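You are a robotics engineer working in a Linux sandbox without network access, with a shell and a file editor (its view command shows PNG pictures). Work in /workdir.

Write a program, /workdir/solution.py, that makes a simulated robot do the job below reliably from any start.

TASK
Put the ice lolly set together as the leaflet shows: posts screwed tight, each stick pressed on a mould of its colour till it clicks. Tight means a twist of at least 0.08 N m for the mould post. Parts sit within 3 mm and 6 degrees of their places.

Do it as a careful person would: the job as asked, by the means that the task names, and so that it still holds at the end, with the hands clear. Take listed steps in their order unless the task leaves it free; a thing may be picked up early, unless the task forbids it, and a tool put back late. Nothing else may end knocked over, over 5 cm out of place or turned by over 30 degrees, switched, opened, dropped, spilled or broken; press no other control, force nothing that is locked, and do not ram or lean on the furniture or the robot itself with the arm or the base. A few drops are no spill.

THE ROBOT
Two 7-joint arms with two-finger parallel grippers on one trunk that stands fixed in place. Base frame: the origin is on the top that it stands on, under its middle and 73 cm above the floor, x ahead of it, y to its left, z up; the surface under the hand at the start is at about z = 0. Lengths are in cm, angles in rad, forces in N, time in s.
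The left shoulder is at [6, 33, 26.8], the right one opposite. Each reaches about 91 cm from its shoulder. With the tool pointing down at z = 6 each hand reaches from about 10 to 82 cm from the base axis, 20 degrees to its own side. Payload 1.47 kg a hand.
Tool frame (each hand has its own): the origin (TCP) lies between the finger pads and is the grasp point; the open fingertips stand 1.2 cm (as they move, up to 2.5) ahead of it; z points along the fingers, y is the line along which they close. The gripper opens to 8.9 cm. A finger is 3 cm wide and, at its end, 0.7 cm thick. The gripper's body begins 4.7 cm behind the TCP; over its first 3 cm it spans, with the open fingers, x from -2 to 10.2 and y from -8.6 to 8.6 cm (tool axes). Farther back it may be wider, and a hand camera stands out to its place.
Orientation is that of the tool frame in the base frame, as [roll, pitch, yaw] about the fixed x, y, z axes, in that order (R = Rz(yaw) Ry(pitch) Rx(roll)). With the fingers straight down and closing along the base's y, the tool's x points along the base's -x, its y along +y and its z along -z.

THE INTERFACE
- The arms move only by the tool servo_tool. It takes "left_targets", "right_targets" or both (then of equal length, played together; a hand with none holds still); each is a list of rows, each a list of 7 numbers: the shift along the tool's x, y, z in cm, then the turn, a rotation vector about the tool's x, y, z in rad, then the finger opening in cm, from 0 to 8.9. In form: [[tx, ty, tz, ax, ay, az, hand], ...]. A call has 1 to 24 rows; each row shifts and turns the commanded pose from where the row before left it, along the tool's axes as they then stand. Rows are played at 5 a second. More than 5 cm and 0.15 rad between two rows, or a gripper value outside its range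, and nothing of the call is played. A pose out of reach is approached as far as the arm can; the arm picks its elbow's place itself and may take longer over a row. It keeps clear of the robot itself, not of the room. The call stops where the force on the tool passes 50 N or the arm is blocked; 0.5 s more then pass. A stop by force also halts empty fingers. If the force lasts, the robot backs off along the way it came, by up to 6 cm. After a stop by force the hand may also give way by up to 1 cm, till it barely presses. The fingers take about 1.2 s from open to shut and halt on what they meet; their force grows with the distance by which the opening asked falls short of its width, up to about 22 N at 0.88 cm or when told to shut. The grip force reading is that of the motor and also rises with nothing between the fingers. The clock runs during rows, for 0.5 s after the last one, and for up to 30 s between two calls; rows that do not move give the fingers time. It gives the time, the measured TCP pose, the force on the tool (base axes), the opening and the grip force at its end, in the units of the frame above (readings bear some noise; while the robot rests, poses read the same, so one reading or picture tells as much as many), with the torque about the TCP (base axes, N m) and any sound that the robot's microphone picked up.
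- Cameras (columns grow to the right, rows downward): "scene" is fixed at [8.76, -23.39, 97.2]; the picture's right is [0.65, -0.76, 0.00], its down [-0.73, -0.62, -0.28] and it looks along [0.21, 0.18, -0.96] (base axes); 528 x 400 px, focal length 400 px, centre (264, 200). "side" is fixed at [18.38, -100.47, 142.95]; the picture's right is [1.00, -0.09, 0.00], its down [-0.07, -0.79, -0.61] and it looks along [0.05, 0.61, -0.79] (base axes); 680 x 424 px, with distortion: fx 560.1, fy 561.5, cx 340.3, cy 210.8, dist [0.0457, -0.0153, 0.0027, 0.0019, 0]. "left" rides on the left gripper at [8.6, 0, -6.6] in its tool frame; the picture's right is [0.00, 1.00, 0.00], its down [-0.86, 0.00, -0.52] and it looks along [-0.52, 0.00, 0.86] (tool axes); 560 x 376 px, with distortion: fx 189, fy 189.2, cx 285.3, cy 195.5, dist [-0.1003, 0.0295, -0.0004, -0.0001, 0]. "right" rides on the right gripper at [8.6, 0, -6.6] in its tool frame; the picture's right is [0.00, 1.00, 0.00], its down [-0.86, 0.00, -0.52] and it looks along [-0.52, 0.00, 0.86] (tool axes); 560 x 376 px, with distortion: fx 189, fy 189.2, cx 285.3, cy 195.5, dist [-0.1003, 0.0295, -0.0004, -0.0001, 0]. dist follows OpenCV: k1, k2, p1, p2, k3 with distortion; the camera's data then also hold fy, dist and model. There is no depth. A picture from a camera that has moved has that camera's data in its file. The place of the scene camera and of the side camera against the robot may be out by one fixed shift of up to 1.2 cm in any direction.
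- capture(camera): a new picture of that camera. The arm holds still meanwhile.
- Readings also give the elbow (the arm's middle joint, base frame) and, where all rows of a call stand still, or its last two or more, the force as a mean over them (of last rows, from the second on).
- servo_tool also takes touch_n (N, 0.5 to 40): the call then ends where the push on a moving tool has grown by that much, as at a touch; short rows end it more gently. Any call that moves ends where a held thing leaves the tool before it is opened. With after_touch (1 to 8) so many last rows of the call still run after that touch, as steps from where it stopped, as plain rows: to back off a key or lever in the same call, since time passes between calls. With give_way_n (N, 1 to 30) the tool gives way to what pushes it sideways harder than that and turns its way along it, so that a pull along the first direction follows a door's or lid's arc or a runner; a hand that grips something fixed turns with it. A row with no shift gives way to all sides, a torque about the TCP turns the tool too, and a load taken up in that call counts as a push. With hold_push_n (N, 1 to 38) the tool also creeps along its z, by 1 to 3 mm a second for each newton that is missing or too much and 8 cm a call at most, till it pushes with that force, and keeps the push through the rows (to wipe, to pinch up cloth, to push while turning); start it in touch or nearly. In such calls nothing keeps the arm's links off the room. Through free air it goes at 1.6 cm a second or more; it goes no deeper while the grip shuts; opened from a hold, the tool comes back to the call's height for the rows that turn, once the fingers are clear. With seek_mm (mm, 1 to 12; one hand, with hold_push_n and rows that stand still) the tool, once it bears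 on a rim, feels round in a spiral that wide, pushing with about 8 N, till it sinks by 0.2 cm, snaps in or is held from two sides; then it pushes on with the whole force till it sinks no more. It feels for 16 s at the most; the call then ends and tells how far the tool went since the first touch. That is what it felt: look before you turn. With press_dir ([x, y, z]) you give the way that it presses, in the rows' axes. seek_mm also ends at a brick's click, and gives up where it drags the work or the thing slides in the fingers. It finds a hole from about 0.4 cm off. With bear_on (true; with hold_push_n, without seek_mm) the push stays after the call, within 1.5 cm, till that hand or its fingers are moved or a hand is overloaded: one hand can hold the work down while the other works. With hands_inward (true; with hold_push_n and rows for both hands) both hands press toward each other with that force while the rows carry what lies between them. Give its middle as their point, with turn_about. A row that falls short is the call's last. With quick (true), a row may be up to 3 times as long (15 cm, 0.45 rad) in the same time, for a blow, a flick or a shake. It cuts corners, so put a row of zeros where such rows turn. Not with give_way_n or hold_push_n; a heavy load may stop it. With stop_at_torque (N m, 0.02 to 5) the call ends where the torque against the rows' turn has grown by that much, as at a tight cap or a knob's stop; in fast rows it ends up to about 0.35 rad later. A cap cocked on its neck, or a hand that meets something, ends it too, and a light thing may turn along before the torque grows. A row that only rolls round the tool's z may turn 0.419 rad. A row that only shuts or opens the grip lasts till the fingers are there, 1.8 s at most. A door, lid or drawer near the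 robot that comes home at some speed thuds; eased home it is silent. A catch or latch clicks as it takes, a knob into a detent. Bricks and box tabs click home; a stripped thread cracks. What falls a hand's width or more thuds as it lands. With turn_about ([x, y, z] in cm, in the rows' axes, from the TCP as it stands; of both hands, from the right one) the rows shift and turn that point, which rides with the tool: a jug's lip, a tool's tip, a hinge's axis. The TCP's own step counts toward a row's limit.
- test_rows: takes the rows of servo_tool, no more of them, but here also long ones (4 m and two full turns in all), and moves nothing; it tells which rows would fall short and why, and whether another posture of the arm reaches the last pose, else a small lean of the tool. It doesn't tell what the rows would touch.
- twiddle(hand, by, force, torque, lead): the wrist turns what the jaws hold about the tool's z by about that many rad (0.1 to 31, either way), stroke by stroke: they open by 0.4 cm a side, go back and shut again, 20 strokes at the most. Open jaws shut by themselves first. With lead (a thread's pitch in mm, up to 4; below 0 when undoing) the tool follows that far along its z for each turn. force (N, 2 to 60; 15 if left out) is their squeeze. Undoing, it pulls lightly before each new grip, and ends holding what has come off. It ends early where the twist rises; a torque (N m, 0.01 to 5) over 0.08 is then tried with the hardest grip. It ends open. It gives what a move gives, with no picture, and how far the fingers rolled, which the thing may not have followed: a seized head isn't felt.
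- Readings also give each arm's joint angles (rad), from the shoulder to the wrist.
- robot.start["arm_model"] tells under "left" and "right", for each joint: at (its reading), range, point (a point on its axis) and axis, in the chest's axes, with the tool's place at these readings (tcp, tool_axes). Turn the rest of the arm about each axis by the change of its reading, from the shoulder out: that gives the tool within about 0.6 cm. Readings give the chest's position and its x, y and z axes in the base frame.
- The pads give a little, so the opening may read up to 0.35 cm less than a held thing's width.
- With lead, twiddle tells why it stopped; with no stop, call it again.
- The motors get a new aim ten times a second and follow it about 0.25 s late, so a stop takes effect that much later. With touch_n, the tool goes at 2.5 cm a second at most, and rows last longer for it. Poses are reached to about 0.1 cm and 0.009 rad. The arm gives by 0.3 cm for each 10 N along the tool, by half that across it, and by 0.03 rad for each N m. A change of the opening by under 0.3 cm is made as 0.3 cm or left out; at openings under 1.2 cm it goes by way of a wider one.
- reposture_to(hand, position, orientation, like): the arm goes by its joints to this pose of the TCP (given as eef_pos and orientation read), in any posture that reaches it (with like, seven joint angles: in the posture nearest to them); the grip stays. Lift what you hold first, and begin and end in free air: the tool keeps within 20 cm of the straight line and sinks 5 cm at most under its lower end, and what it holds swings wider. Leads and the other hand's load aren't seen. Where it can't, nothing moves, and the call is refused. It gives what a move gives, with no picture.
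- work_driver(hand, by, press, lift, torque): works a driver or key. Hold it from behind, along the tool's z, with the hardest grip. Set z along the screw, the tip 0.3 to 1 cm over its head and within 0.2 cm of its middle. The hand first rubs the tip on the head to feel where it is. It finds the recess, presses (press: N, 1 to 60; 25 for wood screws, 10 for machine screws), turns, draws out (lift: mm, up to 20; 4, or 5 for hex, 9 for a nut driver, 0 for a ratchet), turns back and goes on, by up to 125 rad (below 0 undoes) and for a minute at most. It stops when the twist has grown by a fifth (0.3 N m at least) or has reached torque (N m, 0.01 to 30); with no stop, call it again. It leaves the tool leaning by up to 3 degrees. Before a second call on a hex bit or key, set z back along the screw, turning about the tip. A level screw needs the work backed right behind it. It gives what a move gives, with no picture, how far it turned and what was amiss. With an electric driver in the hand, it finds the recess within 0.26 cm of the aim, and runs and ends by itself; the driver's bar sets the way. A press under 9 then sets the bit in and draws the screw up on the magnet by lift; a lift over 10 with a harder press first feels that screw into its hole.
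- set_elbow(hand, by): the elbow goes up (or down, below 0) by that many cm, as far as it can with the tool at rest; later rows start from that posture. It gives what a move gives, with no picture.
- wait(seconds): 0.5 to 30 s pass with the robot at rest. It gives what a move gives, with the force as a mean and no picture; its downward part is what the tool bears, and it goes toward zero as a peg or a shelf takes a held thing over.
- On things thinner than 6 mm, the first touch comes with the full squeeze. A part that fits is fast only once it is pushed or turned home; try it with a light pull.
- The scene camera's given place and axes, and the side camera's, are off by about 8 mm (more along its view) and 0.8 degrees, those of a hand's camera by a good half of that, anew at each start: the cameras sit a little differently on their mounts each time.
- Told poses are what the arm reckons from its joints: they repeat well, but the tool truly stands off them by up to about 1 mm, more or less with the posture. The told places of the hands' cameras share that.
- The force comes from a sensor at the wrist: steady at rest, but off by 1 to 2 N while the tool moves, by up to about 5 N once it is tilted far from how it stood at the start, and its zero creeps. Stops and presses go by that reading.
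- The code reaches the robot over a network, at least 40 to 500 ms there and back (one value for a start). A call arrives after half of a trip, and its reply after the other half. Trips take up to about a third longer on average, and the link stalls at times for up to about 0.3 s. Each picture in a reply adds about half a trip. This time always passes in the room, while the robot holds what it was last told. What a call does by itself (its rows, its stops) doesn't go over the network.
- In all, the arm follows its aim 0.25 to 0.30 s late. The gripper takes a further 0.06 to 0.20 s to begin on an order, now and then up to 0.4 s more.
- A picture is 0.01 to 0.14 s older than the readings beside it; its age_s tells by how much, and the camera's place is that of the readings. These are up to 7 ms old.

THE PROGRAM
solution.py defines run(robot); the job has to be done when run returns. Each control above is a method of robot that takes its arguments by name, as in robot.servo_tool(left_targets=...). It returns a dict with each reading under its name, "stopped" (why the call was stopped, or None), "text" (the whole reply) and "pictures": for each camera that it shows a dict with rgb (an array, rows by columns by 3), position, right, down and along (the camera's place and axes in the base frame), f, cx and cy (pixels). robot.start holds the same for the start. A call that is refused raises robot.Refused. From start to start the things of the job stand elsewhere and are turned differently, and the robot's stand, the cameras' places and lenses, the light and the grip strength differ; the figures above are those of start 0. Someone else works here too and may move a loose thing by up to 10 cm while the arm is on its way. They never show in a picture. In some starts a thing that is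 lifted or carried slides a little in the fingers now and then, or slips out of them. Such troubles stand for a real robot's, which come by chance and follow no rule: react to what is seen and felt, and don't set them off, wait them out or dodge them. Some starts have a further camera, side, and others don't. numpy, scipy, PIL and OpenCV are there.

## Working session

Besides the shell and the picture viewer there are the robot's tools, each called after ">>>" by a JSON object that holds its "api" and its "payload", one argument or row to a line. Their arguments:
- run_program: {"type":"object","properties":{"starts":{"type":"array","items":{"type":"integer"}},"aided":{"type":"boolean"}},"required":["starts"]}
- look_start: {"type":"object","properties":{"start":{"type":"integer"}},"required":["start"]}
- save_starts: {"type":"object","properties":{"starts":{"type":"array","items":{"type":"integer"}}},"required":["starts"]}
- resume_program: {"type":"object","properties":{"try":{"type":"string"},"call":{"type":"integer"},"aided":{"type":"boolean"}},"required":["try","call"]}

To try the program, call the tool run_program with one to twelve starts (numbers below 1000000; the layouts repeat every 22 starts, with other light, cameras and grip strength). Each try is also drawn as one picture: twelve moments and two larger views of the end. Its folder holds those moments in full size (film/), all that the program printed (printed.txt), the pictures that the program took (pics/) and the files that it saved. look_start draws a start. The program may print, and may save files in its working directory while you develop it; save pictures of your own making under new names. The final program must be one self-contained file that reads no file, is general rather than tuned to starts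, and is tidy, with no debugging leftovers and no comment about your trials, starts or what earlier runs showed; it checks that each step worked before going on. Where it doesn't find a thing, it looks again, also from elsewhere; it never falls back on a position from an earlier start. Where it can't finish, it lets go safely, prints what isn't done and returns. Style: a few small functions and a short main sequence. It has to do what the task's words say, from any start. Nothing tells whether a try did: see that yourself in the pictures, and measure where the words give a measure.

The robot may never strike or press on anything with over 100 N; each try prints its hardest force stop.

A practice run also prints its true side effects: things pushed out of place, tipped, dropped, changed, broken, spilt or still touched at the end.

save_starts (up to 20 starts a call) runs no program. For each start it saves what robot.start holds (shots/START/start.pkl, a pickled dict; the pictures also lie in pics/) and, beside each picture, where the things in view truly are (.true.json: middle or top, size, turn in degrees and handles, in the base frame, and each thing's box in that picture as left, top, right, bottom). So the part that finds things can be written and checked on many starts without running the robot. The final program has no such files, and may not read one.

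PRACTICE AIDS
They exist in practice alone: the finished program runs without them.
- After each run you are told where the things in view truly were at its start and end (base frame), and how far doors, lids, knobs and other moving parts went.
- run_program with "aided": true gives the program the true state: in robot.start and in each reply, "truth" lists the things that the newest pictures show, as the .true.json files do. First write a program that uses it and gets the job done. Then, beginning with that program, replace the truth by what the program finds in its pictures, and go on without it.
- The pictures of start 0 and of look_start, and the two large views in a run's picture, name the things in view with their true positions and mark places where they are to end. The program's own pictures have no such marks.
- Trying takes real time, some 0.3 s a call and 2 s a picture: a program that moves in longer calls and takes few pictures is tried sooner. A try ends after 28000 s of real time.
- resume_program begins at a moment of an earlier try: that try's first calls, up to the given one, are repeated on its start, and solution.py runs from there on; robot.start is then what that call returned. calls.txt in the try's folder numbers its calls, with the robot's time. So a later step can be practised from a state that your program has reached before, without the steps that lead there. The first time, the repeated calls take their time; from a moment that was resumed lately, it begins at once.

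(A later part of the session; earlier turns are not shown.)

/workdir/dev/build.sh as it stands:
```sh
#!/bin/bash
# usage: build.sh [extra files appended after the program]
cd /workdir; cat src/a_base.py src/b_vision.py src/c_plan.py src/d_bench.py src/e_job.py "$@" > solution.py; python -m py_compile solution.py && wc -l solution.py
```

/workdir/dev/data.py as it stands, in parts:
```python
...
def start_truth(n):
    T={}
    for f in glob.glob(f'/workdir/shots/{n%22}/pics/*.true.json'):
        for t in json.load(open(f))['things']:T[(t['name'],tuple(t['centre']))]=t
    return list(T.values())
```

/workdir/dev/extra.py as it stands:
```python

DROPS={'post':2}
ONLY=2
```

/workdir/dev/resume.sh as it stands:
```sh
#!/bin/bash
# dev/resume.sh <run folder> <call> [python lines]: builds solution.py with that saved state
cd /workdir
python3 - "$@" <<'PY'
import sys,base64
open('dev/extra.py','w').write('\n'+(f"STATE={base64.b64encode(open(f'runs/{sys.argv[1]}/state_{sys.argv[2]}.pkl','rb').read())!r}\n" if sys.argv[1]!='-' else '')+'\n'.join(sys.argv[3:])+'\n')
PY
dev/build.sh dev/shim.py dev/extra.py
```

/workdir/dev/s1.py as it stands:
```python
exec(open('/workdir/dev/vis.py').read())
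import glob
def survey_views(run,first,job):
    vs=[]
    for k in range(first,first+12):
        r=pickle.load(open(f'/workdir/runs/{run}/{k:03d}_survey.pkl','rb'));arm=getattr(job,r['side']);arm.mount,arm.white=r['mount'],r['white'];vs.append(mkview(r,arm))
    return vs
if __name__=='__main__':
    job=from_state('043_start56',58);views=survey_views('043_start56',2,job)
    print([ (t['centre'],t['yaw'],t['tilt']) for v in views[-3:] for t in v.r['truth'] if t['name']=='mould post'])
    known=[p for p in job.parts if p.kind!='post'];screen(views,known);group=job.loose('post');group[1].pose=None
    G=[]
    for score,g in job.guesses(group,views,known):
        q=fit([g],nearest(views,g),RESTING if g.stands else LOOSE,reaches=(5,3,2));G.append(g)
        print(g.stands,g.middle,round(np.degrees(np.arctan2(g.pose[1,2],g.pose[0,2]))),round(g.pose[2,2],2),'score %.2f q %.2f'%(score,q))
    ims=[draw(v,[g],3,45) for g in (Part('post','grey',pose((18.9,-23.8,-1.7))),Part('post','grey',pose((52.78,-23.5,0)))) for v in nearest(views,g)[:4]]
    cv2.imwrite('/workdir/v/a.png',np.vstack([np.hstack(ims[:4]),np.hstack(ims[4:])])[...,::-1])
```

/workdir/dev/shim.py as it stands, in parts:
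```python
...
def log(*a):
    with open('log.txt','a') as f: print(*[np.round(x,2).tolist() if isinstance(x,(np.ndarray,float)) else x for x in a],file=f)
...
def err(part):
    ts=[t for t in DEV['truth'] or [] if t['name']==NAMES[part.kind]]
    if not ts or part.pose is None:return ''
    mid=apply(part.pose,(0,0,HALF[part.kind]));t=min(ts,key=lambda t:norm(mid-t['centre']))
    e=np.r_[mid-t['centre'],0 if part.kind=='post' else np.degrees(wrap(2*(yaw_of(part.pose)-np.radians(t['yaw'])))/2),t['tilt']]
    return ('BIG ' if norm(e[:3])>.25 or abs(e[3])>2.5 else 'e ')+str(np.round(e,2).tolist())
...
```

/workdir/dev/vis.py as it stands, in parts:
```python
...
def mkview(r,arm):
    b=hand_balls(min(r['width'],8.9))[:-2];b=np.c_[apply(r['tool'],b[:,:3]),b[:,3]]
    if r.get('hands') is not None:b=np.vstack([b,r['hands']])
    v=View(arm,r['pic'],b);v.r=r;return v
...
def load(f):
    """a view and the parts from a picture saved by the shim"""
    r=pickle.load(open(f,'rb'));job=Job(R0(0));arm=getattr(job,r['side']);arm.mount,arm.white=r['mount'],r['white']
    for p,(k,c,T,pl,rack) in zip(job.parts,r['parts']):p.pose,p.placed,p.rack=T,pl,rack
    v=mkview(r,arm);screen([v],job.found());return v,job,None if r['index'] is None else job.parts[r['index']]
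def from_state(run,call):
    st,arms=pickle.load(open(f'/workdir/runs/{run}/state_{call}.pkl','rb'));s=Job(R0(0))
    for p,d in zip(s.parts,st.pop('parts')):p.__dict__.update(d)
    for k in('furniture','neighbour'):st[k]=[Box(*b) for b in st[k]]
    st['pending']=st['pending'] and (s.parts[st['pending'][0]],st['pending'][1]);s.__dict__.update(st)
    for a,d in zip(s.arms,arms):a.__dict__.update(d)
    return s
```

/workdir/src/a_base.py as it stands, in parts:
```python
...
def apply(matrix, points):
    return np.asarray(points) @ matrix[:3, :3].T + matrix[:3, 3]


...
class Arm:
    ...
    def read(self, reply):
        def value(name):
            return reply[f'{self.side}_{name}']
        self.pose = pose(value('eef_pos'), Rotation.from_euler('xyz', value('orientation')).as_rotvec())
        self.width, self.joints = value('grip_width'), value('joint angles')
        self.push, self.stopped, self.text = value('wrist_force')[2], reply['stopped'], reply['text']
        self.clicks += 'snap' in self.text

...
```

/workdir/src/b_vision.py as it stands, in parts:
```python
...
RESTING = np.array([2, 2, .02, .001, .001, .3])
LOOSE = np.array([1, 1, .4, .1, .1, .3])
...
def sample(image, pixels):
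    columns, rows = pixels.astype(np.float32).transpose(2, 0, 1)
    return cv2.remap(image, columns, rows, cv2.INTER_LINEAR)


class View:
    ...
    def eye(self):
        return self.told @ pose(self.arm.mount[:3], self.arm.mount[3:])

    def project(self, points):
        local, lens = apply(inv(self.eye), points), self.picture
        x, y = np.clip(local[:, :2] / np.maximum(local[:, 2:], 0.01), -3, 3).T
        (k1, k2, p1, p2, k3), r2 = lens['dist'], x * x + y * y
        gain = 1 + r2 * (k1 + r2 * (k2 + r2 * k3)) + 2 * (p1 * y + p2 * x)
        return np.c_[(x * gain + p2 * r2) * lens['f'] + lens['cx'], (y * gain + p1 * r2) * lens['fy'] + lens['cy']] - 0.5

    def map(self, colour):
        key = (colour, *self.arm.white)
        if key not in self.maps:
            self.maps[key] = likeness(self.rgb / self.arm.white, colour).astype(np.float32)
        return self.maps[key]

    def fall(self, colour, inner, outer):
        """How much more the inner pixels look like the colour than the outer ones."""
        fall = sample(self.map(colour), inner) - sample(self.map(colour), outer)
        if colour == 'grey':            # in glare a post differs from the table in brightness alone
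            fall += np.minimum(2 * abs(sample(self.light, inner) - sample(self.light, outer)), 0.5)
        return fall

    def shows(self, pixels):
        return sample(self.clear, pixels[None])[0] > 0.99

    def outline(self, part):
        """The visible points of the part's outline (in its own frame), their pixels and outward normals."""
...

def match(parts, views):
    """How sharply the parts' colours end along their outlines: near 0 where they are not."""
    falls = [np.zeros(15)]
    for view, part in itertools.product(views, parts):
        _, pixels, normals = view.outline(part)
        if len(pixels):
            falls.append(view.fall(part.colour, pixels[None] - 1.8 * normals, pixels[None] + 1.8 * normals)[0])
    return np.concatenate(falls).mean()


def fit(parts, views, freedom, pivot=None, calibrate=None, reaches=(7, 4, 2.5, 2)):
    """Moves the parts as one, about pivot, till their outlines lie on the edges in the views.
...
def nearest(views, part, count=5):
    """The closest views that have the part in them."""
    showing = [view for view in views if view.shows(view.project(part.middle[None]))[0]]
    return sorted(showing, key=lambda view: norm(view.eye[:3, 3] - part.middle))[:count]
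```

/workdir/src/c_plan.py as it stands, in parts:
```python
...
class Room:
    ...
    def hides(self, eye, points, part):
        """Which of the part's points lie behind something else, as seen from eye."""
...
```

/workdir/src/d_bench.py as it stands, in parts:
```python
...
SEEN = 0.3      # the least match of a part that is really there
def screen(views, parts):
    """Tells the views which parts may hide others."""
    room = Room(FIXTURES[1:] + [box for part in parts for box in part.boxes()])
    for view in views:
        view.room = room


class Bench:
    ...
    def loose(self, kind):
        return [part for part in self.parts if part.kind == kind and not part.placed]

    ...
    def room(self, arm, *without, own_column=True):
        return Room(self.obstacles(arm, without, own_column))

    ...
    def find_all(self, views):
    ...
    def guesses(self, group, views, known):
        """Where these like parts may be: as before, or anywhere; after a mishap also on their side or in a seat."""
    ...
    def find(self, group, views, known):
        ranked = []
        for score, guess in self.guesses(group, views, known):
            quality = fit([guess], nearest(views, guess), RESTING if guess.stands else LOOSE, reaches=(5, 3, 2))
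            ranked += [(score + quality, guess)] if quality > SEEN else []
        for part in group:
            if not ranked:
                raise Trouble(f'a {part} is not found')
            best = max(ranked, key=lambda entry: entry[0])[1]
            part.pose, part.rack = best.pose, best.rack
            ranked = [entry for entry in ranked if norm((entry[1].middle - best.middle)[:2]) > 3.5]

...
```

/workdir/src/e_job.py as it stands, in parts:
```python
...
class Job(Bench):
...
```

```bash
cd /workdir; grep -E "DROP|TROUBLE|RELAY|NOPLAN|LIES|screwed|END|set down|Error|  grey post" runs/047*/log.txt | cut -c1-130
```

```text
      grey post [41.23, 19.75, 3.7] 52 
      grey post [36.0, -17.58, 3.7] 23 
   DROP grey post 0.82 [28.41, 9.04, 10.51]
   TROUBLE 114.1 the grey post has slipped ['move', 'grip', 'play', 'servo']
      grey post [35.94, -17.56, 3.7] 46 
      grey post [52.21, 6.18, 0.9] -4 LIES
  RELAY grey post [52.21, 6.18, 0.9] [[42.65, -27.61], [44.65, 24.39], [44.65, 16.39], [44.65, -19.61]]
  NOPLAN grey post [52.49, 9.87, 0.75] 32
  NOPLAN grey post [52.49, 9.87, 0.75] 17
   TROUBLE 171.5 no hand can take the grey post to its place ['attempt', 'mount', 'next_part', 'relay']
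      grey post [35.95, -17.53, 3.7] 135 
      grey post [52.24, 6.27, 0.82] -4 LIES
  RELAY grey post [52.24, 6.27, 0.82] [[42.65, -27.61], [44.65, 24.39], [44.65, 16.39], [44.65, -19.61]]
  NOPLAN grey post [52.51, 9.96, 0.68] 32
  NOPLAN grey post [52.51, 9.96, 0.68] 17
   TROUBLE 232.8 no hand can take the grey post to its place ['attempt', 'mount', 'next_part', 'relay']
      grey post [35.96, -17.52, 3.7] 29 
      grey post [52.26, 6.42, 0.85] -4 LIES
  RELAY grey post [52.26, 6.42, 0.85] [[42.65, -27.61], [44.65, 24.39], [44.65, 16.39], [44.65, -19.61]]
  NOPLAN grey post [52.53, 10.11, 0.66] 32
  NOPLAN grey post [52.53, 10.11, 0.66] 17
   TROUBLE 297.9 no hand can take the grey post to its place ['attempt', 'mount', 'next_part', 'relay']
      grey post [35.92, -17.5, 3.7] 45 
      grey post [28.43, 9.12, 4.9] 21 
   screwed 18.87
   screwed 19.05
END 608.1 cpu 42.92 ['white deck', 'orange mould', 'orange mould', 'yellow mould', 'yellow mould', 'purple mould', 'purple mould',
```

```bash
cd /workdir; cat > dev/s2.py <<'E'
exec(open('/workdir/dev/s1.py').read().split("if __name__")[0])
def surveys(run):
    fs=sorted(glob.glob(f'/workdir/runs/{run}/*_survey.pkl'));ns=[int(f.split('/')[-1][:3]) for f in fs][4:] if '000_survey' in fs[0] else [int(f.split('/')[-1][:3]) for f in fs]
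    return ns[::12]
def state_before(run):
    return sorted(int(f.split('_')[-1][:-4]) for f in glob.glob(f'/workdir/runs/{run}/state_*.pkl'))
def falls(part,views):
    out=[]
    for v in views:
        _,px,n=v.outline(part)
        if len(px):out.append(v.fall(part.colour,px[None]-1.8*n,px[None]+1.8*n)[0])
    return np.concatenate(out) if out else np.zeros(1)
def inside(part,views):
    out=[]
    for v in views:
        P=apply(part.pose,[(0,0,z) for z in np.linspace(1,5.5,8)]);px=v.project(P);k=v.shows(px)&~v.room.hides(v.eye[:3,3],P,part)
        out+=list(sample(v.map(part.colour),px[None])[0][k])
    return np.mean(out) if out else 0
if __name__=='__main__':
  for run,k,st in (('047_start66',0,1),('046_start51',0,1),('042_start56',0,1),('043_start56',0,1)):
    job=from_state(run,state_before(run)[st]);views=survey_views(run,surveys(run)[k],job)
    tr={tuple(t['centre']) for v in views for t in v.r['truth'] if t['name']=='mould post'};print(run,tr)
    known=[p for p in job.parts if p.kind!='post'];screen(views,known);group=job.loose('post');group[1].pose=group[0].pose=None;job.pending=(group[0],job.pending[1])
    R=[]
    for score,g in job.guesses(group,views,known):
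        vs=nearest(views,g);q=fit([g],vs,RESTING if g.stands else LOOSE,reaches=(5,3,2));f=falls(g,vs)
        R.append((score+q,'TRUE ' if min(norm(g.middle-t) for t in tr)<.8 else '     ',g.stands,g.middle,'score %.2f q %.2f'%(score,q),np.percentile(f,[10,25,50]),len(f),round(inside(g,vs),2)))
    for r in sorted(R,key=lambda r:-r[0])[:7]:print(*r[1:])
E
python dev/s2.py
```

```text
047_start66 {(36.2, -17.5, 3.7), (28.5, 9.1, 5.0)}
TRUE  True [ 35.94 -17.56   3.7 ] score 0.76 q 0.88 [0.48 0.75 1.04] 119 0.89
      False [52.21  6.18  0.9 ] score 0.61 q 0.75 [0.01 0.14 0.84] 205 1.0
      False [52.5   8.19  1.11] score 0.57 q 0.71 [0.02 0.13 0.82] 210 1.0
TRUE  True [28.41  9.23  4.9 ] score 0.60 q 0.67 [0.2  0.47 0.71] 113 0.81
      True [52.19  6.55  3.7 ] score 0.71 q 0.53 [0.01 0.07 0.3 ] 141 0.96
      True [52.99 20.13  3.7 ] score 0.70 q 0.53 [0.   0.09 0.51] 145 1.0
      False [52.54  8.65  0.98] score 0.53 q 0.69 [0.02 0.13 0.74] 207 1.0
046_start51 {(25.5, -27.8, 1.4), (38.8, -42.4, 3.7)}
TRUE  True [ 38.74 -42.44   3.7 ] score 0.82 q 1.05 [0.7  1.03 1.23] 144 0.98
TRUE  False [ 25.6  -27.9    1.49] score 0.51 q 1.25 [0.95 1.43 1.5 ] 156 0.99
TRUE  False [ 25.6  -27.91   1.48] score 0.52 q 1.01 [0.31 0.59 1.47] 166 0.99
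      False [ 49.85 -30.47   0.59] score 0.55 q 0.76 [0.03 0.2  0.92] 201 1.0
      True [ 49.66 -28.88   3.7 ] score 0.64 q 0.61 [0.02 0.1  0.51] 146 0.99
      True [ 51.48 -43.82   3.7 ] score 0.69 q 0.56 [0.03 0.09 0.5 ] 119 1.0
      False [ 50.07 -33.22   0.54] score 0.55 q 0.66 [0.03 0.18 0.63] 205 0.92
042_start56 {(27.2, -21.0, 2.0), (41.7, -46.2, 3.7)}
TRUE  True [ 41.72 -46.27   3.7 ] score 0.87 q 1.01 [0.88 1.   1.11] 109 0.96
TRUE  False [ 27.21 -21.05   2.13] score 0.40 q 1.27 [1.09 1.32 1.48] 183 1.0
      False [ 26.24 -21.49   1.96] score 0.42 q 1.20 [0.89 1.21 1.48] 179 1.0
      False [ 25.27 -22.22   4.76] score 0.60 q 0.46 [0.02 0.05 0.14] 119 0.59
      True [ 26.46 -65.92   3.7 ] score 0.47 q 0.46 [0.07 0.25 0.5 ] 148 0.01
      False [ 15.17 -78.85   0.5 ] score 0.45 q 0.44 [0.05 0.19 0.43] 118 0.98
      False [ 15.06 -79.73   0.35] score 0.46 q 0.41 [0.1  0.23 0.4 ] 119 0.99
043_start56 {(21.4, -21.2, 4.7), (41.7, -46.2, 3.7)}
TRUE  True [ 41.64 -46.31   3.7 ] score 0.86 q 0.95 [0.59 0.84 1.12] 126 0.98
TRUE  False [ 21.29 -21.27   4.78] score 0.60 q 0.94 [0.6  0.84 1.04] 158 0.9
TRUE  False [ 21.28 -21.27   4.78] score 0.60 q 0.94 [0.58 0.82 1.03] 159 0.9
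      True [ 22.39 -21.48   4.9 ] score 0.60 q 0.56 [0.03 0.17 0.63] 127 0.7
      False [ 22.18 -22.56   5.15] score 0.60 q 0.46 [0.01 0.07 0.5 ] 141 0.42
      False [ 23.87 -21.57   5.26] score 0.60 q 0.42 [0.03 0.05 0.26] 116 0.48
      False [ 23.12 -20.44   5.01] score 0.60 q 0.35 [0.   0.05 0.13] 132 0.27
```

```bash
cd /workdir; python - <<'E'
p='src/b_vision.py';s=open(p).read()
s=s.replace('''def match(parts, views):
    """How sharply the parts' colours end along their outlines: near 0 where they are not."""
''','''def match(parts, views, share=1.0):
    """How sharply the parts' colours end along their outlines, or the faintest share of them: near 0 if not there."""
''')
s=s.replace("    return np.concatenate(falls).mean()\n","    falls = np.sort(np.concatenate(falls))\n    return falls[:int(share * len(falls))].mean()\n")
open(p,'w').write(s)
p='src/d_bench.py';s=open(p).read()
s=s.replace('''            quality = fit([guess], nearest(views, guess), RESTING if guess.stands else LOOSE, reaches=(5, 3, 2))
            ranked += [(score + quality, guess)] if quality > SEEN else []
''','''            near = nearest(views, guess)
            if (quality := fit([guess], near, RESTING if guess.stands else LOOSE, reaches=(5, 3, 2))) > SEEN:
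                ranked.append((score + quality + 2 * match([guess], near, 0.5), guess))
''')
open(p,'w').write(s)
E
cat > dev/s3.py <<'E'
exec(open('/workdir/dev/s2.py').read().split("if __name__")[0])
seen=set()
for d in sorted(glob.glob('/workdir/runs/0[34]*'))[::-1]:
    fs=sorted(glob.glob(d+'/0*.pkl'))[:13]
    if len(fs)<13 or 'calibrate' not in fs[11] or d.split('start')[1] in seen:continue
    seen.add(d.split('start')[1]);n=int(d.split('start')[1])
    job=Job(R0(0));R=[pickle.load(open(f,'rb')) for f in fs];later=[pickle.load(open(f,'rb')) for f in sorted(glob.glob(d+'/0*.pkl'))[12:]]
    for r in later:a=getattr(job,r['side']);a.mount,a.white=r['mount'],r['white']
    if len({r['side'] for r in later})<2:continue
    views=[mkview(r,getattr(job,r['side'])) for r in R[:12]];job.deck.pose=R[12]['parts'][1][2];job.centre=job.deck.position;screen(views,[job.deck])
    job.find_all(views);T=start_truth(n)
    e=[norm(err(p,T)[:2]) for p in job.parts];print(d[-11:],'max err %.2f'%max(e),[str(p) for p,x in zip(job.parts,e) if x>.8],flush=True)
E
python dev/s3.py
```

```text
Traceback (most recent call last):
  File "/workdir/dev/s3.py", line 1, in <module>
    exec(open('/workdir/dev/s2.py').read().split("if __name__")[0])
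    ~~~~^^^^^^^^^^^^^^^^^^^^^^^^^^^^^^^^^^^^^^^^^^^^^^^^^^^^^^^^^^^
  File "<string>", line 1
    exec(open('/workdir/dev/s1.py').read().split("
                                                 ^
SyntaxError: unterminated string literal (detected at line 1)
```

```bash
cd /workdir; python - <<'E'
s=open('dev/s2.py').read();s1=open('dev/s1.py').read().split("if __name__")[0]
open('dev/surv.py','w').write(s1+s.split('\n',1)[1].split("if __name__")[0])
t=open('dev/s3.py').read().split('\n',1)[1];open('dev/s3.py','w').write("exec(open('/workdir/dev/surv.py').read())\n"+t)
E
python dev/s3.py
```

```text
047_start66 max err 0.26 []
046_start57 max err 0.30 []
046_start51 max err 0.59 []
046_start46 max err 0.35 []
042_start56 max err 0.33 []
037_start52 max err 0.20 []
036_start55 max err 0.40 []
035_start45 max err 0.25 []
030_start65 max err 0.28 []
030_start63 max err 0.23 []
030_start62 max err 0.28 []
030_start59 max err 0.34 []
030_start58 max err 0.32 []
030_start53 max err 0.30 []
030_start48 max err 0.20 []
030_start47 max err 0.79 []
030_start44 max err 0.37 []
```

```bash
cd /workdir; dev/resume.sh - - "DROPS={'post':2}" "ONLY=2" "SEED=1"; cat > dev/drops.sh <<'E'
#!/bin/bash
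for d in $(ls -d /workdir/runs/$1_* | sort -V); do echo "== $(basename $d)"; grep -E "DROP|TROUBLE|RELAY|NOPLAN|LIES|screwed|END|Error" $d/log.txt | grep -v "has slipped \['move', 'grip'" | sed -E "s/ +/ /g; s/RELAY.*/RELAY/; s/NOPLAN.* ([0-9]+)$/NOPLAN\1/; s/END ([0-9.]+) cpu ([0-9.]+).*/END \1 cpu \2/; s/grey post //" | cut -c1-110 | paste -sd'|' | cut -c1-${2:-700}; done
E
chmod +x dev/drops.sh
```

```text
1309 solution.py
```

>>> {"api": "run_program", "payload": {
  "starts": [67,68,69,70,71,72,74,75,77,80],
  "aided": true
}}

```text
start 67: the program ran to its end; ended at 426 s after 262 calls; force stops 0; side effects: none; picture: runs/048_start67/film.png
truly, at the start (base frame, cm): mould base middle [29.6, -0.7, 1.0], turned -88.0 degrees; mould deck middle [43.0, -1.0, 2.2], turned -90.0 degrees; lolly mould middle [15.8, 18.5, 4.8], turned -93.0 degrees; lolly mould middle [22.3, 27.2, 4.8], turned -93.0 degrees; lolly mould middle [16.3, 27.5, 4.8], turned -93.0 degrees; lolly mould middle [27.8, 17.8, 4.8], turned -93.0 degrees; lolly mould middle [28.3, 26.8, 4.8], turned -93.0 degrees; lolly mould middle [21.8, 18.2, 4.8], turned -93.0 degrees; mould post middle [34.7, 25.7, 3.7], turned 90.0 degrees; mould post middle [43.7, -19.3, 3.7], turned 122.0 degrees; lolly stick middle [30.3, -18.5, 5.9], turned -71.0 degrees; lolly stick middle [27.6, -29.0, 5.9], turned -71.0 degrees; lolly stick middle [33.2, -27.0, 5.9], turned -71.0 degrees; lolly stick middle [18.9, -22.5, 5.9], turned -71.0 degrees; lolly stick middle [21.9, -31.0, 5.9], turned -71.0 degrees; lolly stick middle [24.6, -20.5, 5.9], turned -71.0 degrees
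truly, at the end (base frame, cm): mould base middle [30.5, -0.3, 1.0], turned -84.0 degrees; mould deck middle [43.0, -1.0, 2.2], turned -90.0 degrees; lolly mould middle [15.8, 18.5, 4.8], turned -93.0 degrees; lolly mould middle [22.3, 27.2, 4.8], turned -93.0 degrees; lolly mould middle [16.3, 27.5, 4.8], turned -93.0 degrees; lolly mould middle [27.8, 17.8, 4.8], turned -93.0 degrees; lolly mould middle [28.3, 26.8, 4.8], turned -93.0 degrees; lolly mould middle [21.8, 18.2, 4.8], turned -93.0 degrees; mould post middle [29.4, 9.5, 4.5], turned 62.0 degrees; mould post middle [31.6, -10.2, 4.5], turned 115.0 degrees; lolly stick middle [30.3, -18.5, 5.9], turned -71.0 degrees; lolly stick middle [27.6, -29.0, 5.9], turned -71.0 degrees; lolly stick middle [33.2, -27.0, 5.9], turned -71.0 degrees; lolly stick middle [18.9, -22.5, 5.9], turned -71.0 degrees; lolly stick middle [21.9, -31.0, 5.9], turned -71.0 degrees; lolly stick middle [24.6, -20.5, 5.9], turned -71.0 degrees

start 68: the program ran to its end; ended at 492 s after 318 calls; force stops 0; side effects: none; picture: runs/048_start68/film.png
truly, at the start (base frame, cm): mould base middle [22.7, -0.8, 1.0], turned -87.0 degrees; mould deck middle [39.0, -1.4, 2.2], turned -102.0 degrees; lolly mould middle [24.0, 23.2, 4.8], turned -97.0 degrees; lolly mould middle [31.0, 31.4, 4.8], turned -97.0 degrees; lolly mould middle [25.0, 32.2, 4.8], turned -97.0 degrees; lolly mould middle [35.9, 21.8, 4.8], turned -97.0 degrees; lolly mould middle [37.0, 30.7, 4.8], turned -97.0 degrees; lolly mould middle [29.9, 22.5, 4.8], turned -97.0 degrees; mould post middle [42.2, 15.1, 3.7], turned 124.0 degrees; mould post middle [47.3, -19.0, 3.7], turned 70.0 degrees; lolly stick middle [34.5, -22.0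, 5.9], turned -103.0 degrees; lolly stick middle [26.6, -29.3, 5.9], turned -103.0 degrees; lolly stick middle [32.4, -30.7, 5.9], turned -103.0 degrees; lolly stick middle [22.9, -19.2, 5.9], turned -103.0 degrees; lolly stick middle [20.8, -27.9, 5.9], turned -103.0 degrees; lolly stick middle [28.7, -20.6, 5.9], turned -103.0 degrees
truly, at the end (base frame, cm): mould base middle [22.4, 0.2, 1.0], turned -86.0 degrees; mould deck middle [39.0, -1.4, 2.2], turned -102.0 degrees; lolly mould middle [24.0, 23.2, 4.8], turned -97.0 degrees; lolly mould middle [31.0, 31.4, 4.8], turned -97.0 degrees; lolly mould middle [25.0, 32.2, 4.8], turned -97.0 degrees; lolly mould middle [35.9, 21.8, 4.8], turned -97.0 degrees; lolly mould middle [37.0, 30.7, 4.8], turned -97.0 degrees; lolly mould middle [29.9, 22.5, 4.8], turned -97.0 degrees; mould post middle [23.2, -9.7, 4.5], turned -44.0 degrees; mould post middle [40.0, -5.7, 3.4], turned 44.0 degrees; lolly stick middle [34.5, -22.0, 5.9], turned -103.0 degrees; lolly stick middle [26.6, -29.3, 5.9], turned -103.0 degrees; lolly stick middle [32.4, -30.7, 5.9], turned -103.0 degrees; lolly stick middle [22.9, -19.2, 5.9], turned -103.0 degrees; lolly stick middle [20.8, -27.9, 5.9], turned -103.0 degrees; lolly stick middle [28.7, -20.6, 5.9], turned -103.0 degrees
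Stopped, as no hand can take the grey post to its place. Not in place: white deck, orange mould, orange mould, yellow mould, yellow mould, purple mould, purple mould, orange stick, orange stick, yellow stick, yellow stick, purple stick, purple stick, grey post

start 69: the program ran to its end; ended at 632 s after 473 calls; force stops 0; side effects: none; picture: runs/048_start69/film.png
truly, at the start (base frame, cm): mould base middle [24.0, -10.3, 1.0], turned -87.0 degrees; mould deck middle [42.4, -12.9, 2.2], turned -92.0 degrees; lolly mould middle [19.6, 8.9, 4.8], turned -59.0 degrees; lolly mould middle [20.0, 19.7, 4.8], turned -59.0 degrees; lolly mould middle [14.9, 16.6, 4.8], turned -59.0 degrees; lolly mould middle [29.8, 15.2, 4.8], turned -59.0 degrees; lolly mould middle [25.1, 22.8, 4.8], turned -59.0 degrees; lolly mould middle [24.7, 12.0, 4.8], turned -59.0 degrees; mould post middle [38.6, 4.9, 3.7], turned 64.0 degrees; mould post middle [42.5, -34.3, 3.7], turned 69.0 degrees; lolly stick middle [32.6, -31.7, 5.9], turned -70.0 degrees; lolly stick middle [30.1, -42.2, 5.9], turned -70.0 degrees; lolly stick middle [35.7, -40.1, 5.9], turned -70.0 degrees; lolly stick middle [21.3, -35.9, 5.9], turned -70.0 degrees; lolly stick middle [24.5, -44.3, 5.9], turned -70.0 degrees; lolly stick middle [27.0, -33.8, 5.9], turned -70.0 degrees
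truly, at the end (base frame, cm): mould base middle [23.3, -10.3, 1.0], turned -83.0 degrees; mould deck middle [42.4, -12.9, 2.2], turned -92.0 degrees; lolly mould middle [19.6, 8.9, 4.8], turned -59.0 degrees; lolly mould middle [20.0, 19.7, 4.8], turned -59.0 degrees; lolly mould middle [14.9, 16.6, 4.8], turned -59.0 degrees; lolly mould middle [29.8, 15.2, 4.8], turned -59.0 degrees; lolly mould middle [25.1, 22.8, 4.8], turned -59.0 degrees; lolly mould middle [24.7, 12.0, 4.8], turned -59.0 degrees; mould post middle [20.2, -26.9, 3.7], turned -162.0 degrees; mould post middle [24.5, -20.1, 4.5], turned 88.0 degrees; lolly stick middle [32.6, -31.7, 5.9], turned -70.0 degrees; lolly stick middle [30.1, -42.2, 5.9], turned -70.0 degrees; lolly stick middle [35.7, -40.1, 5.9], turned -70.0 degrees; lolly stick middle [21.3, -35.9, 5.9], turned -70.0 degrees; lolly stick middle [24.5, -44.3, 5.9], turned -70.0 degrees; lolly stick middle [27.0, -33.8, 5.9], turned -70.0 degrees
Stopped, as no hand can take the grey post to its place. Not in place: white deck, orange mould, orange mould, yellow mould, yellow mould, purple mould, purple mould, orange stick, orange stick, yellow stick, yellow stick, purple stick, purple stick, grey post

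start 70: the program ran to its end; ended at 340 s after 198 calls; force stops 0; side effects: none; picture: runs/048_start70/film.png
truly, at the start (base frame, cm): mould base middle [25.9, -5.5, 1.0], turned -104.0 degrees; mould deck middle [43.0, -1.0, 2.2], turned -90.0 degrees; lolly mould middle [25.1, 16.6, 4.8], turned -84.0 degrees; lolly mould middle [30.0, 26.2, 4.8], turned -84.0 degrees; lolly mould middle [24.1, 25.6, 4.8], turned -84.0 degrees; lolly mould middle [37.0, 17.9, 4.8], turned -84.0 degrees; lolly mould middle [36.0, 26.9, 4.8], turned -84.0 degrees; lolly mould middle [31.0, 17.3, 4.8], turned -84.0 degrees; mould post middle [43.7, 21.1, 3.7], turned 54.0 degrees; mould post middle [40.8, -22.8, 3.7], turned 115.0 degrees; lolly stick middle [32.9, -25.7, 5.9], turned -90.0 degrees; lolly stick middle [27.0, -34.7, 5.9], turned -90.0 degrees; lolly stick middle [33.0, -34.7, 5.9], turned -90.0 degrees; lolly stick middle [20.9, -25.8, 5.9], turned -90.0 degrees; lolly stick middle [21.0, -34.8, 5.9], turned -90.0 degrees; lolly stick middle [26.9, -25.7, 5.9], turned -90.0 degrees
truly, at the end (base frame, cm): mould base middle [26.0, -5.0, 1.0], turned -97.0 degrees; mould deck middle [43.0, -1.0, 2.2], turned -90.0 degrees; lolly mould middle [25.1, 16.6, 4.8], turned -84.0 degrees; lolly mould middle [30.0, 26.2, 4.8], turned -84.0 degrees; lolly mould middle [24.1, 25.6, 4.8], turned -84.0 degrees; lolly mould middle [37.0, 17.9, 4.8], turned -84.0 degrees; lolly mould middle [36.0, 26.9, 4.8], turned -84.0 degrees; lolly mould middle [31.0, 17.3, 4.8], turned -84.0 degrees; mould post middle [27.2, 4.9, 4.5], turned 41.0 degrees; mould post middle [24.8, -14.8, 4.5], turned 156.0 degrees; lolly stick middle [32.9, -25.7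, 5.9], turned -90.0 degrees; lolly stick middle [27.0, -34.7, 5.9], turned -90.0 degrees; lolly stick middle [33.0, -34.7, 5.9], turned -90.0 degrees; lolly stick middle [20.9, -25.8, 5.9], turned -90.0 degrees; lolly stick middle [21.0, -34.8, 5.9], turned -90.0 degrees; lolly stick middle [26.9, -25.7, 5.9], turned -90.0 degrees

start 71: the program ran to its end; ended at 310 s after 175 calls; force stops 0; side effects: none; picture: runs/048_start71/film.png
truly, at the start (base frame, cm): mould base middle [26.5, -20.7, 1.0], turned -94.0 degrees; mould deck middle [41.3, -19.6, 2.2], turned -91.0 degrees; lolly mould middle [19.0, -2.9, 4.8], turned -60.0 degrees; lolly mould middle [19.7, 7.9, 4.8], turned -60.0 degrees; lolly mould middle [14.5, 4.9, 4.8], turned -60.0 degrees; lolly mould middle [29.4, 3.2, 4.8], turned -60.0 degrees; lolly mould middle [24.8, 10.9, 4.8], turned -60.0 degrees; lolly mould middle [24.2, 0.1, 4.8], turned -60.0 degrees; mould post middle [45.4, -4.1, 3.7], turned 61.0 degrees; mould post middle [38.8, -45.8, 3.7], turned 58.0 degrees; lolly stick middle [28.6, -41.6, 5.9], turned -86.0 degrees; lolly stick middle [23.3, -51.0, 5.9], turned -86.0 degrees; lolly stick middle [29.3, -50.6, 5.9], turned -86.0 degrees; lolly stick middle [16.7, -42.4, 5.9], turned -86.0 degrees; lolly stick middle [17.3, -51.4, 5.9], turned -86.0 degrees; lolly stick middle [22.6, -42.0, 5.9], turned -86.0 degrees
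truly, at the end (base frame, cm): mould base middle [26.5, -20.7, 1.0], turned -94.0 degrees; mould deck middle [41.3, -19.6, 2.2], turned -91.0 degrees; lolly mould middle [19.0, -2.9, 4.8], turned -60.0 degrees; lolly mould middle [19.7, 7.9, 4.8], turned -60.0 degrees; lolly mould middle [14.5, 4.9, 4.8], turned -60.0 degrees; lolly mould middle [29.4, 3.2, 4.8], turned -60.0 degrees; lolly mould middle [24.8, 10.9, 4.8], turned -60.0 degrees; lolly mould middle [24.2, 0.1, 4.8], turned -60.0 degrees; mould post middle [42.7, -12.1, 6.1], turned 59.0 degrees; mould post middle [38.8, -45.8, 3.7], turned 58.0 degrees; lolly stick middle [28.6, -41.6, 5.9], turned -86.0 degrees; lolly stick middle [23.3, -51.0, 5.9], turned -86.0 degrees; lolly stick middle [29.3, -50.6, 5.9], turned -86.0 degrees; lolly stick middle [16.7, -42.4, 5.9], turned -86.0 degrees; lolly stick middle [17.3, -51.4, 5.9], turned -86.0 degrees; lolly stick middle [22.6, -42.0, 5.9], turned -86.0 degrees
Stopped, as no hand can take the grey post to its place. Not in place: white deck, orange mould, orange mould, yellow mould, yellow mould, purple mould, purple mould, orange stick, orange stick, yellow stick, yellow stick, purple stick, purple stick, grey post, grey post

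start 72: the program ran to its end; ended at 323 s after 173 calls; force stops 0; side effects: none; picture: runs/048_start72/film.png
truly, at the start (base frame, cm): mould base middle [29.3, -23.4, 1.0], turned -90.0 degrees; mould deck middle [44.3, -22.8, 2.2], turned -94.0 degrees; lolly mould middle [24.0, -0.3, 4.8], turned -79.0 degrees; lolly mould middle [28.2, 9.7, 4.8], turned -79.0 degrees; lolly mould middle [22.3, 8.5, 4.8], turned -79.0 degrees; lolly mould middle [35.8, 2.0, 4.8], turned -79.0 degrees; lolly mould middle [34.1, 10.8, 4.8], turned -79.0 degrees; lolly mould middle [29.9, 0.8, 4.8], turned -79.0 degrees; mould post middle [48.9, -3.5, 3.7], turned 81.0 degrees; mould post middle [46.3, -39.3, 3.7], turned 93.0 degrees; lolly stick middle [25.8, -41.0, 5.9], turned -63.0 degrees; lolly stick middle [24.5, -51.7, 5.9], turned -63.0 degrees; lolly stick middle [29.9, -49.0, 5.9], turned -63.0 degrees; lolly stick middle [15.1, -46.4, 5.9], turned -63.0 degrees; lolly stick middle [19.2, -54.4, 5.9], turned -63.0 degrees; lolly stick middle [20.5, -43.7, 5.9], turned -63.0 degrees
truly, at the end (base frame, cm): mould base middle [29.3, -23.4, 1.0], turned -90.0 degrees; mould deck middle [44.3, -22.8, 2.2], turned -94.0 degrees; lolly mould middle [24.0, -0.3, 4.8], turned -79.0 degrees; lolly mould middle [28.2, 9.7, 4.8], turned -79.0 degrees; lolly mould middle [22.3, 8.5, 4.8], turned -79.0 degrees; lolly mould middle [35.8, 2.0, 4.8], turned -79.0 degrees; lolly mould middle [34.1, 10.8, 4.8], turned -79.0 degrees; lolly mould middle [29.9, 0.8, 4.8], turned -79.0 degrees; mould post middle [52.2, -1.7, 1.0], turned -10.0 degrees; mould post middle [46.3, -39.3, 3.7], turned 93.0 degrees; lolly stick middle [25.8, -41.0, 5.9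], turned -63.0 degrees; lolly stick middle [24.5, -51.7, 5.9], turned -63.0 degrees; lolly stick middle [29.9, -49.0, 5.9], turned -63.0 degrees; lolly stick middle [15.1, -46.4, 5.9], turned -63.0 degrees; lolly stick middle [19.2, -54.4, 5.9], turned -63.0 degrees; lolly stick middle [20.5, -43.7, 5.9], turned -63.0 degrees
Stopped, as no hand can take the grey post to its place. Not in place: white deck, orange mould, orange mould, yellow mould, yellow mould, purple mould, purple mould, orange stick, orange stick, yellow stick, yellow stick, purple stick, purple stick, grey post, grey post

start 74: the program ran to its end; ended at 318 s after 180 calls; force stops 0; side effects: none; picture: runs/048_start74/film.png
truly, at the start (base frame, cm): mould base middle [24.3, -32.7, 1.0], turned -102.0 degrees; mould deck middle [43.3, -31.0, 2.2], turned -91.0 degrees; lolly mould middle [18.6, -9.6, 4.8], turned -102.0 degrees; lolly mould middle [26.4, -2.1, 4.8], turned -102.0 degrees; lolly mould middle [20.5, -0.8, 4.8], turned -102.0 degrees; lolly mould middle [30.3, -12.2, 4.8], turned -102.0 degrees; lolly mould middle [32.2, -3.4, 4.8], turned -102.0 degrees; lolly mould middle [24.4, -10.9, 4.8], turned -102.0 degrees; mould post middle [40.9, -6.8, 3.7], turned 66.0 degrees; mould post middle [47.4, -46.9, 3.7], turned 87.0 degrees; lolly stick middle [26.1, -52.2, 5.9], turned -96.0 degrees; lolly stick middle [19.2, -60.6, 5.9], turned -96.0 degrees; lolly stick middle [25.2, -61.1, 5.9], turned -96.0 degrees; lolly stick middle [14.2, -51.0, 5.9], turned -96.0 degrees; lolly stick middle [13.3, -60.0, 5.9], turned -96.0 degrees; lolly stick middle [20.1, -51.6, 5.9], turned -96.0 degrees
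truly, at the end (base frame, cm): mould base middle [25.2, -32.7, 1.0], turned -98.0 degrees; mould deck middle [43.3, -31.0, 2.2], turned -91.0 degrees; lolly mould middle [18.6, -9.6, 4.8], turned -102.0 degrees; lolly mould middle [26.4, -2.1, 4.8], turned -102.0 degrees; lolly mould middle [20.5, -0.8, 4.8], turned -102.0 degrees; lolly mould middle [30.3, -12.2, 4.8], turned -102.0 degrees; lolly mould middle [32.2, -3.4, 4.8], turned -102.0 degrees; lolly mould middle [24.4, -10.9, 4.8], turned -102.0 degrees; mould post middle [27.7, -41.0, 4.1], turned -18.0 degrees; mould post middle [47.4, -46.9, 3.7], turned 87.0 degrees; lolly stick middle [26.1, -52.2, 5.9], turned -96.0 degrees; lolly stick middle [19.2, -60.6, 5.9], turned -96.0 degrees; lolly stick middle [25.2, -61.1, 5.9], turned -96.0 degrees; lolly stick middle [14.2, -51.0, 5.9], turned -96.0 degrees; lolly stick middle [13.3, -60.0, 5.9], turned -96.0 degrees; lolly stick middle [20.1, -51.6, 5.9], turned -96.0 degrees
Stopped, as no hand can take the grey post to its place. Not in place: white deck, orange mould, orange mould, yellow mould, yellow mould, purple mould, purple mould, orange stick, orange stick, yellow stick, yellow stick, purple stick, purple stick, grey post, grey post

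start 75: the program ran to its end; ended at 303 s after 199 calls; force stops 0; side effects: none; picture: runs/048_start75/film.png
truly, at the start (base frame, cm): mould base middle [24.8, -11.9, 1.0], turned -80.0 degrees; mould deck middle [42.7, -9.1, 2.2], turned -87.0 degrees; lolly mould middle [16.3, 6.7, 4.8], turned -68.0 degrees; lolly mould middle [18.5, 17.3, 4.8], turned -68.0 degrees; lolly mould middle [12.9, 15.0, 4.8], turned -68.0 degrees; lolly mould middle [27.4, 11.2, 4.8], turned -68.0 degrees; lolly mould middle [24.0, 19.5, 4.8], turned -68.0 degrees; lolly mould middle [21.9, 8.9, 4.8], turned -68.0 degrees; mould post middle [44.5, 8.4, 3.7], turned 93.0 degrees; mould post middle [41.3, -23.5, 3.7], turned 84.0 degrees; lolly stick middle [39.3, -33.8, 5.9], turned -86.0 degrees; lolly stick middle [34.0, -43.2, 5.9], turned -86.0 degrees; lolly stick middle [40.0, -42.7, 5.9], turned -86.0 degrees; lolly stick middle [27.4, -34.6, 5.9], turned -86.0 degrees; lolly stick middle [28.0, -43.6, 5.9], turned -86.0 degrees; lolly stick middle [33.3, -34.2, 5.9], turned -86.0 degrees
truly, at the end (base frame, cm): mould base middle [25.7, -11.1, 1.0], turned -70.0 degrees; mould deck middle [42.7, -9.1, 2.2], turned -87.0 degrees; lolly mould middle [16.3, 6.7, 4.8], turned -68.0 degrees; lolly mould middle [18.5, 17.3, 4.8], turned -68.0 degrees; lolly mould middle [12.9, 15.0, 4.8], turned -68.0 degrees; lolly mould middle [27.4, 11.2, 4.8], turned -68.0 degrees; lolly mould middle [24.0, 19.5, 4.8], turned -68.0 degrees; lolly mould middle [21.9, 8.9, 4.8], turned -68.0 degrees; mould post middle [22.4, -1.8, 4.5], turned 90.0 degrees; mould post middle [29.1, -20.4, 4.5], turned 85.0 degrees; lolly stick middle [39.3, -33.8, 5.9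], turned -86.0 degrees; lolly stick middle [34.0, -43.2, 5.9], turned -86.0 degrees; lolly stick middle [40.0, -42.7, 5.9], turned -86.0 degrees; lolly stick middle [27.4, -34.6, 5.9], turned -86.0 degrees; lolly stick middle [28.0, -43.6, 5.9], turned -86.0 degrees; lolly stick middle [33.3, -34.2, 5.9], turned -86.0 degrees

start 77: the program ran to its end; ended at 341 s after 208 calls; force stops 0; side effects: none; picture: runs/048_start77/film.png
truly, at the start (base frame, cm): mould base middle [22.1, -0.4, 1.0], turned -89.0 degrees; mould deck middle [41.3, -2.5, 2.2], turned -79.0 degrees; lolly mould middle [23.4, 19.2, 4.8], turned -99.0 degrees; lolly mould middle [30.7, 27.2, 4.8], turned -99.0 degrees; lolly mould middle [24.8, 28.1, 4.8], turned -99.0 degrees; lolly mould middle [35.2, 17.4, 4.8], turned -99.0 degrees; lolly mould middle [36.6, 26.3, 4.8], turned -99.0 degrees; lolly mould middle [29.3, 18.3, 4.8], turned -99.0 degrees; mould post middle [47.4, 13.4, 3.7], turned 79.0 degrees; mould post middle [42.1, -20.0, 3.7], turned 121.0 degrees; lolly stick middle [32.6, -21.8, 5.9], turned -79.0 degrees; lolly stick middle [28.5, -31.7, 5.9], turned -79.0 degrees; lolly stick middle [34.4, -30.6, 5.9], turned -79.0 degrees; lolly stick middle [20.9, -24.0, 5.9], turned -79.0 degrees; lolly stick middle [22.6, -32.9, 5.9], turned -79.0 degrees; lolly stick middle [26.8, -22.9, 5.9], turned -79.0 degrees
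truly, at the end (base frame, cm): mould base middle [22.7, -0.2, 1.0], turned -83.0 degrees; mould deck middle [41.3, -2.5, 2.2], turned -79.0 degrees; lolly mould middle [23.4, 19.2, 4.8], turned -99.0 degrees; lolly mould middle [30.7, 27.2, 4.8], turned -99.0 degrees; lolly mould middle [24.8, 28.1, 4.8], turned -99.0 degrees; lolly mould middle [35.2, 17.4, 4.8], turned -99.0 degrees; lolly mould middle [36.6, 26.3, 4.8], turned -99.0 degrees; lolly mould middle [29.3, 18.3, 4.8], turned -99.0 degrees; mould post middle [21.5, 9.7, 4.5], turned 46.0 degrees; mould post middle [23.8, -10.0, 4.5], turned 170.0 degrees; lolly stick middle [32.6, -21.8, 5.9], turned -79.0 degrees; lolly stick middle [28.5, -31.7, 5.9], turned -79.0 degrees; lolly stick middle [34.4, -30.6, 5.9], turned -79.0 degrees; lolly stick middle [20.9, -24.0, 5.9], turned -79.0 degrees; lolly stick middle [22.6, -32.9, 5.9], turned -79.0 degrees; lolly stick middle [26.8, -22.9, 5.9], turned -79.0 degrees

start 80: the program ran to its end; ended at 520 s after 283 calls; force stops 0; side effects: none; picture: runs/048_start80/film.png
truly, at the start (base frame, cm): mould base middle [29.4, 0.5, 1.0], turned -92.0 degrees; mould deck middle [43.0, -1.0, 2.2], turned -90.0 degrees; lolly mould middle [19.1, 20.5, 4.8], turned -100.0 degrees; lolly mould middle [26.6, 28.3, 4.8], turned -100.0 degrees; lolly mould middle [20.7, 29.4, 4.8], turned -100.0 degrees; lolly mould middle [30.9, 18.4, 4.8], turned -100.0 degrees; lolly mould middle [32.5, 27.2, 4.8], turned -100.0 degrees; lolly mould middle [25.0, 19.5, 4.8], turned -100.0 degrees; mould post middle [47.1, 16.9, 3.7], turned 62.0 degrees; mould post middle [35.5, -15.6, 3.7], turned 101.0 degrees; lolly stick middle [33.1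, -22.2, 5.9], turned -80.0 degrees; lolly stick middle [28.8, -32.1, 5.9], turned -80.0 degrees; lolly stick middle [34.7, -31.1, 5.9], turned -80.0 degrees; lolly stick middle [21.3, -24.3, 5.9], turned -80.0 degrees; lolly stick middle [22.9, -33.2, 5.9], turned -80.0 degrees; lolly stick middle [27.2, -23.3, 5.9], turned -80.0 degrees
truly, at the end (base frame, cm): mould base middle [32.3, 0.8, 1.0], turned -101.0 degrees; mould deck middle [43.5, -1.1, 2.2], turned -93.0 degrees; lolly mould middle [19.1, 20.5, 4.8], turned -100.0 degrees; lolly mould middle [26.6, 28.3, 4.8], turned -100.0 degrees; lolly mould middle [20.7, 29.4, 4.8], turned -100.0 degrees; lolly mould middle [30.9, 18.4, 4.8], turned -100.0 degrees; lolly mould middle [32.5, 27.2, 4.8], turned -100.0 degrees; lolly mould middle [25.0, 19.5, 4.8], turned -100.0 degrees; mould post middle [30.5, -8.9, 4.5], turned 9.0 degrees; mould post middle [34.1, 10.5, 4.5], turned 145.0 degrees; lolly stick middle [33.1, -22.2, 5.9], turned -80.0 degrees; lolly stick middle [28.8, -32.1, 5.9], turned -80.0 degrees; lolly stick middle [34.7, -31.1, 5.9], turned -80.0 degrees; lolly stick middle [21.3, -24.3, 5.9], turned -80.0 degrees; lolly stick middle [22.9, -33.2, 5.9], turned -80.0 degrees; lolly stick middle [27.2, -23.3, 5.9], turned -80.0 degrees
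```

```bash
cd /workdir; dev/drops.sh 048
```

```text
== 048_start67
 DROP 0.2 [33.64, 18.9, 9.06]| DROP 0.17 [33.56, 18.84, 9.06]| screwed 18.84| screwed 18.87|END 425.8 cpu 18.66
== 048_start68
 DROP 0.7 [22.09, 9.16, 11.04]| [24.08, 4.55, 1.3] -63 LIES| RELAY| screwed 18.86| DROP 0.41 [36.85, -0.35, 11.04]| [14.98, -48.55, 0.5] -1 LIES| RELAY| NOPLAN32| NOPLAN10| TROUBLE 335.2 no hand can take the to its place ['attempt', 'mount', 'next_part', 'relay']| [14.58, -48.72, 0.21] 2 LIES| RELAY| NOPLAN32| NOPLAN10| TROUBLE 382.6 no hand can take the to its place ['attempt', 'mount', 'next_part', 'relay']| [14.65, -48.71, 0.27] 3 LIES| RELAY| NOPLAN32| NOPLAN10| TROUBLE 428.8 no hand can take the to its place ['attempt', 'mount', 'next_part', 'relay']| [14.63, -48.79, 0.15] 3 LIES| RELAY| NOPLAN32| NOPLAN10| TROUBLE 476.2 no hand can take the to its place ['attempt', 'mount', 'next_part'
== 048_start69
 DROP 0.72 [23.14, -0.39, 10.38]| [32.51, 5.4, 1.06] 159 LIES| RELAY| NOPLAN32| RELAY| NOPLAN12| TROUBLE 242.9 the blue base is not found ['enter', 'line_up', 'track', 'find_set']| NOPLAN12| screwed 18.85| NOPLAN6| RELAY| NOPLAN32| NOPLAN20| TROUBLE 415.7 no hand can take the to its place ['attempt', 'mount', 'next_part', 'relay']| NOPLAN6| RELAY| NOPLAN32| NOPLAN20| TROUBLE 467.1 no hand can take the to its place ['attempt', 'mount', 'next_part', 'relay']| NOPLAN6| RELAY| NOPLAN32| NOPLAN20| TROUBLE 519.4 no hand can take the to its place ['attempt', 'mount', 'next_part', 'relay']| NOPLAN6| RELAY| NOPLAN32| NOPLAN20| TROUBLE 572.2 no hand can take the to its place ['attempt', 'mount', 'next
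== 048_start70
 DROP 0.92 [28.16, 4.17, 10.46]| screwed 18.8| screwed 18.88|END 339.8 cpu 11.85
== 048_start71
 DROP 0.44 [37.97, -20.25, 11.18]| [15.09, -68.81, 0.48] 1 LIES| RELAY| NOPLAN24| NOPLAN15| TROUBLE 145.3 no hand can take the to its place ['attempt', 'mount', 'next_part', 'relay']| [14.89, -68.84, 0.2] -2 LIES| RELAY| NOPLAN24| NOPLAN15| TROUBLE 196.1 no hand can take the to its place ['attempt', 'mount', 'next_part', 'relay']| [14.73, -69.08, 0.1] -1 LIES| RELAY| NOPLAN24| NOPLAN15| TROUBLE 243.6 no hand can take the to its place ['attempt', 'mount', 'next_part', 'relay']| [14.82, -68.94, 0.06] -1 LIES| RELAY| NOPLAN24| NOPLAN15| TROUBLE 292.6 no hand can take the to its place ['attempt', 'mount', 'next_part', 'relay']| TROUBLE 292.6 no hand can take the to its place ['_run_code', '<modu
== 048_start72
 DROP 0.28 [46.23, -14.2, 11.06]| [52.15, -1.71, 0.88] 170 LIES| RELAY| NOPLAN32| NOPLAN18| TROUBLE 152.8 no hand can take the to its place ['attempt', 'mount', 'next_part', 'relay']| [52.12, -1.69, 0.86] 170 LIES| RELAY| NOPLAN32| NOPLAN19| TROUBLE 204.0 no hand can take the to its place ['attempt', 'mount', 'next_part', 'relay']| [52.15, -1.73, 0.75] 170 LIES| RELAY| NOPLAN32| NOPLAN19| TROUBLE 253.9 no hand can take the to its place ['attempt', 'mount', 'next_part', 'relay']| [52.17, -1.71, 0.78] 170 LIES| RELAY| NOPLAN32| NOPLAN18| TROUBLE 305.3 no hand can take the to its place ['attempt', 'mount', 'next_part', 'relay']| TROUBLE 305.3 no hand can take the to its place ['_run_code', '<mo
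== 048_start74
 DROP 0.83 [23.98, -42.6, 11.09]| [52.96, -6.36, 0.9] -3 LIES| RELAY| NOPLAN32| NOPLAN22| TROUBLE 153.5 no hand can take the to its place ['attempt', 'mount', 'next_part', 'relay']| [53.01, -6.34, 0.98] -3 LIES| RELAY| NOPLAN32| NOPLAN22| TROUBLE 202.7 no hand can take the to its place ['attempt', 'mount', 'next_part', 'relay']| [52.99, -6.33, 0.93] -3 LIES| RELAY| NOPLAN32| NOPLAN22| TROUBLE 250.9 no hand can take the to its place ['attempt', 'mount', 'next_part', 'relay']| [53.01, -6.33, 0.84] -3 LIES| RELAY| NOPLAN32| NOPLAN22| TROUBLE 302.2 no hand can take the to its place ['attempt', 'mount', 'next_part', 'relay']| TROUBLE 302.2 no hand can take the to its place ['_run_code', '<module>
== 048_start75
 DROP 0.98 [23.01, -2.03, 10.4]| screwed 18.77| screwed 18.83|END 302.6 cpu 11.72
== 048_start77
 DROP 0.82 [21.98, 9.57, 10.46]| screwed 18.89| screwed 18.86|END 341.1 cpu 11.81
== 048_start80
 DROP 0.58 [32.64, 10.69, 10.33]| [42.61, 14.98, 0.96] 127 LIES| RELAY| screwed 19.06| DROP 0.18 [36.31, -12.65, 10.99]| screwed 18.8|END 519.8 cpu 21.56
```

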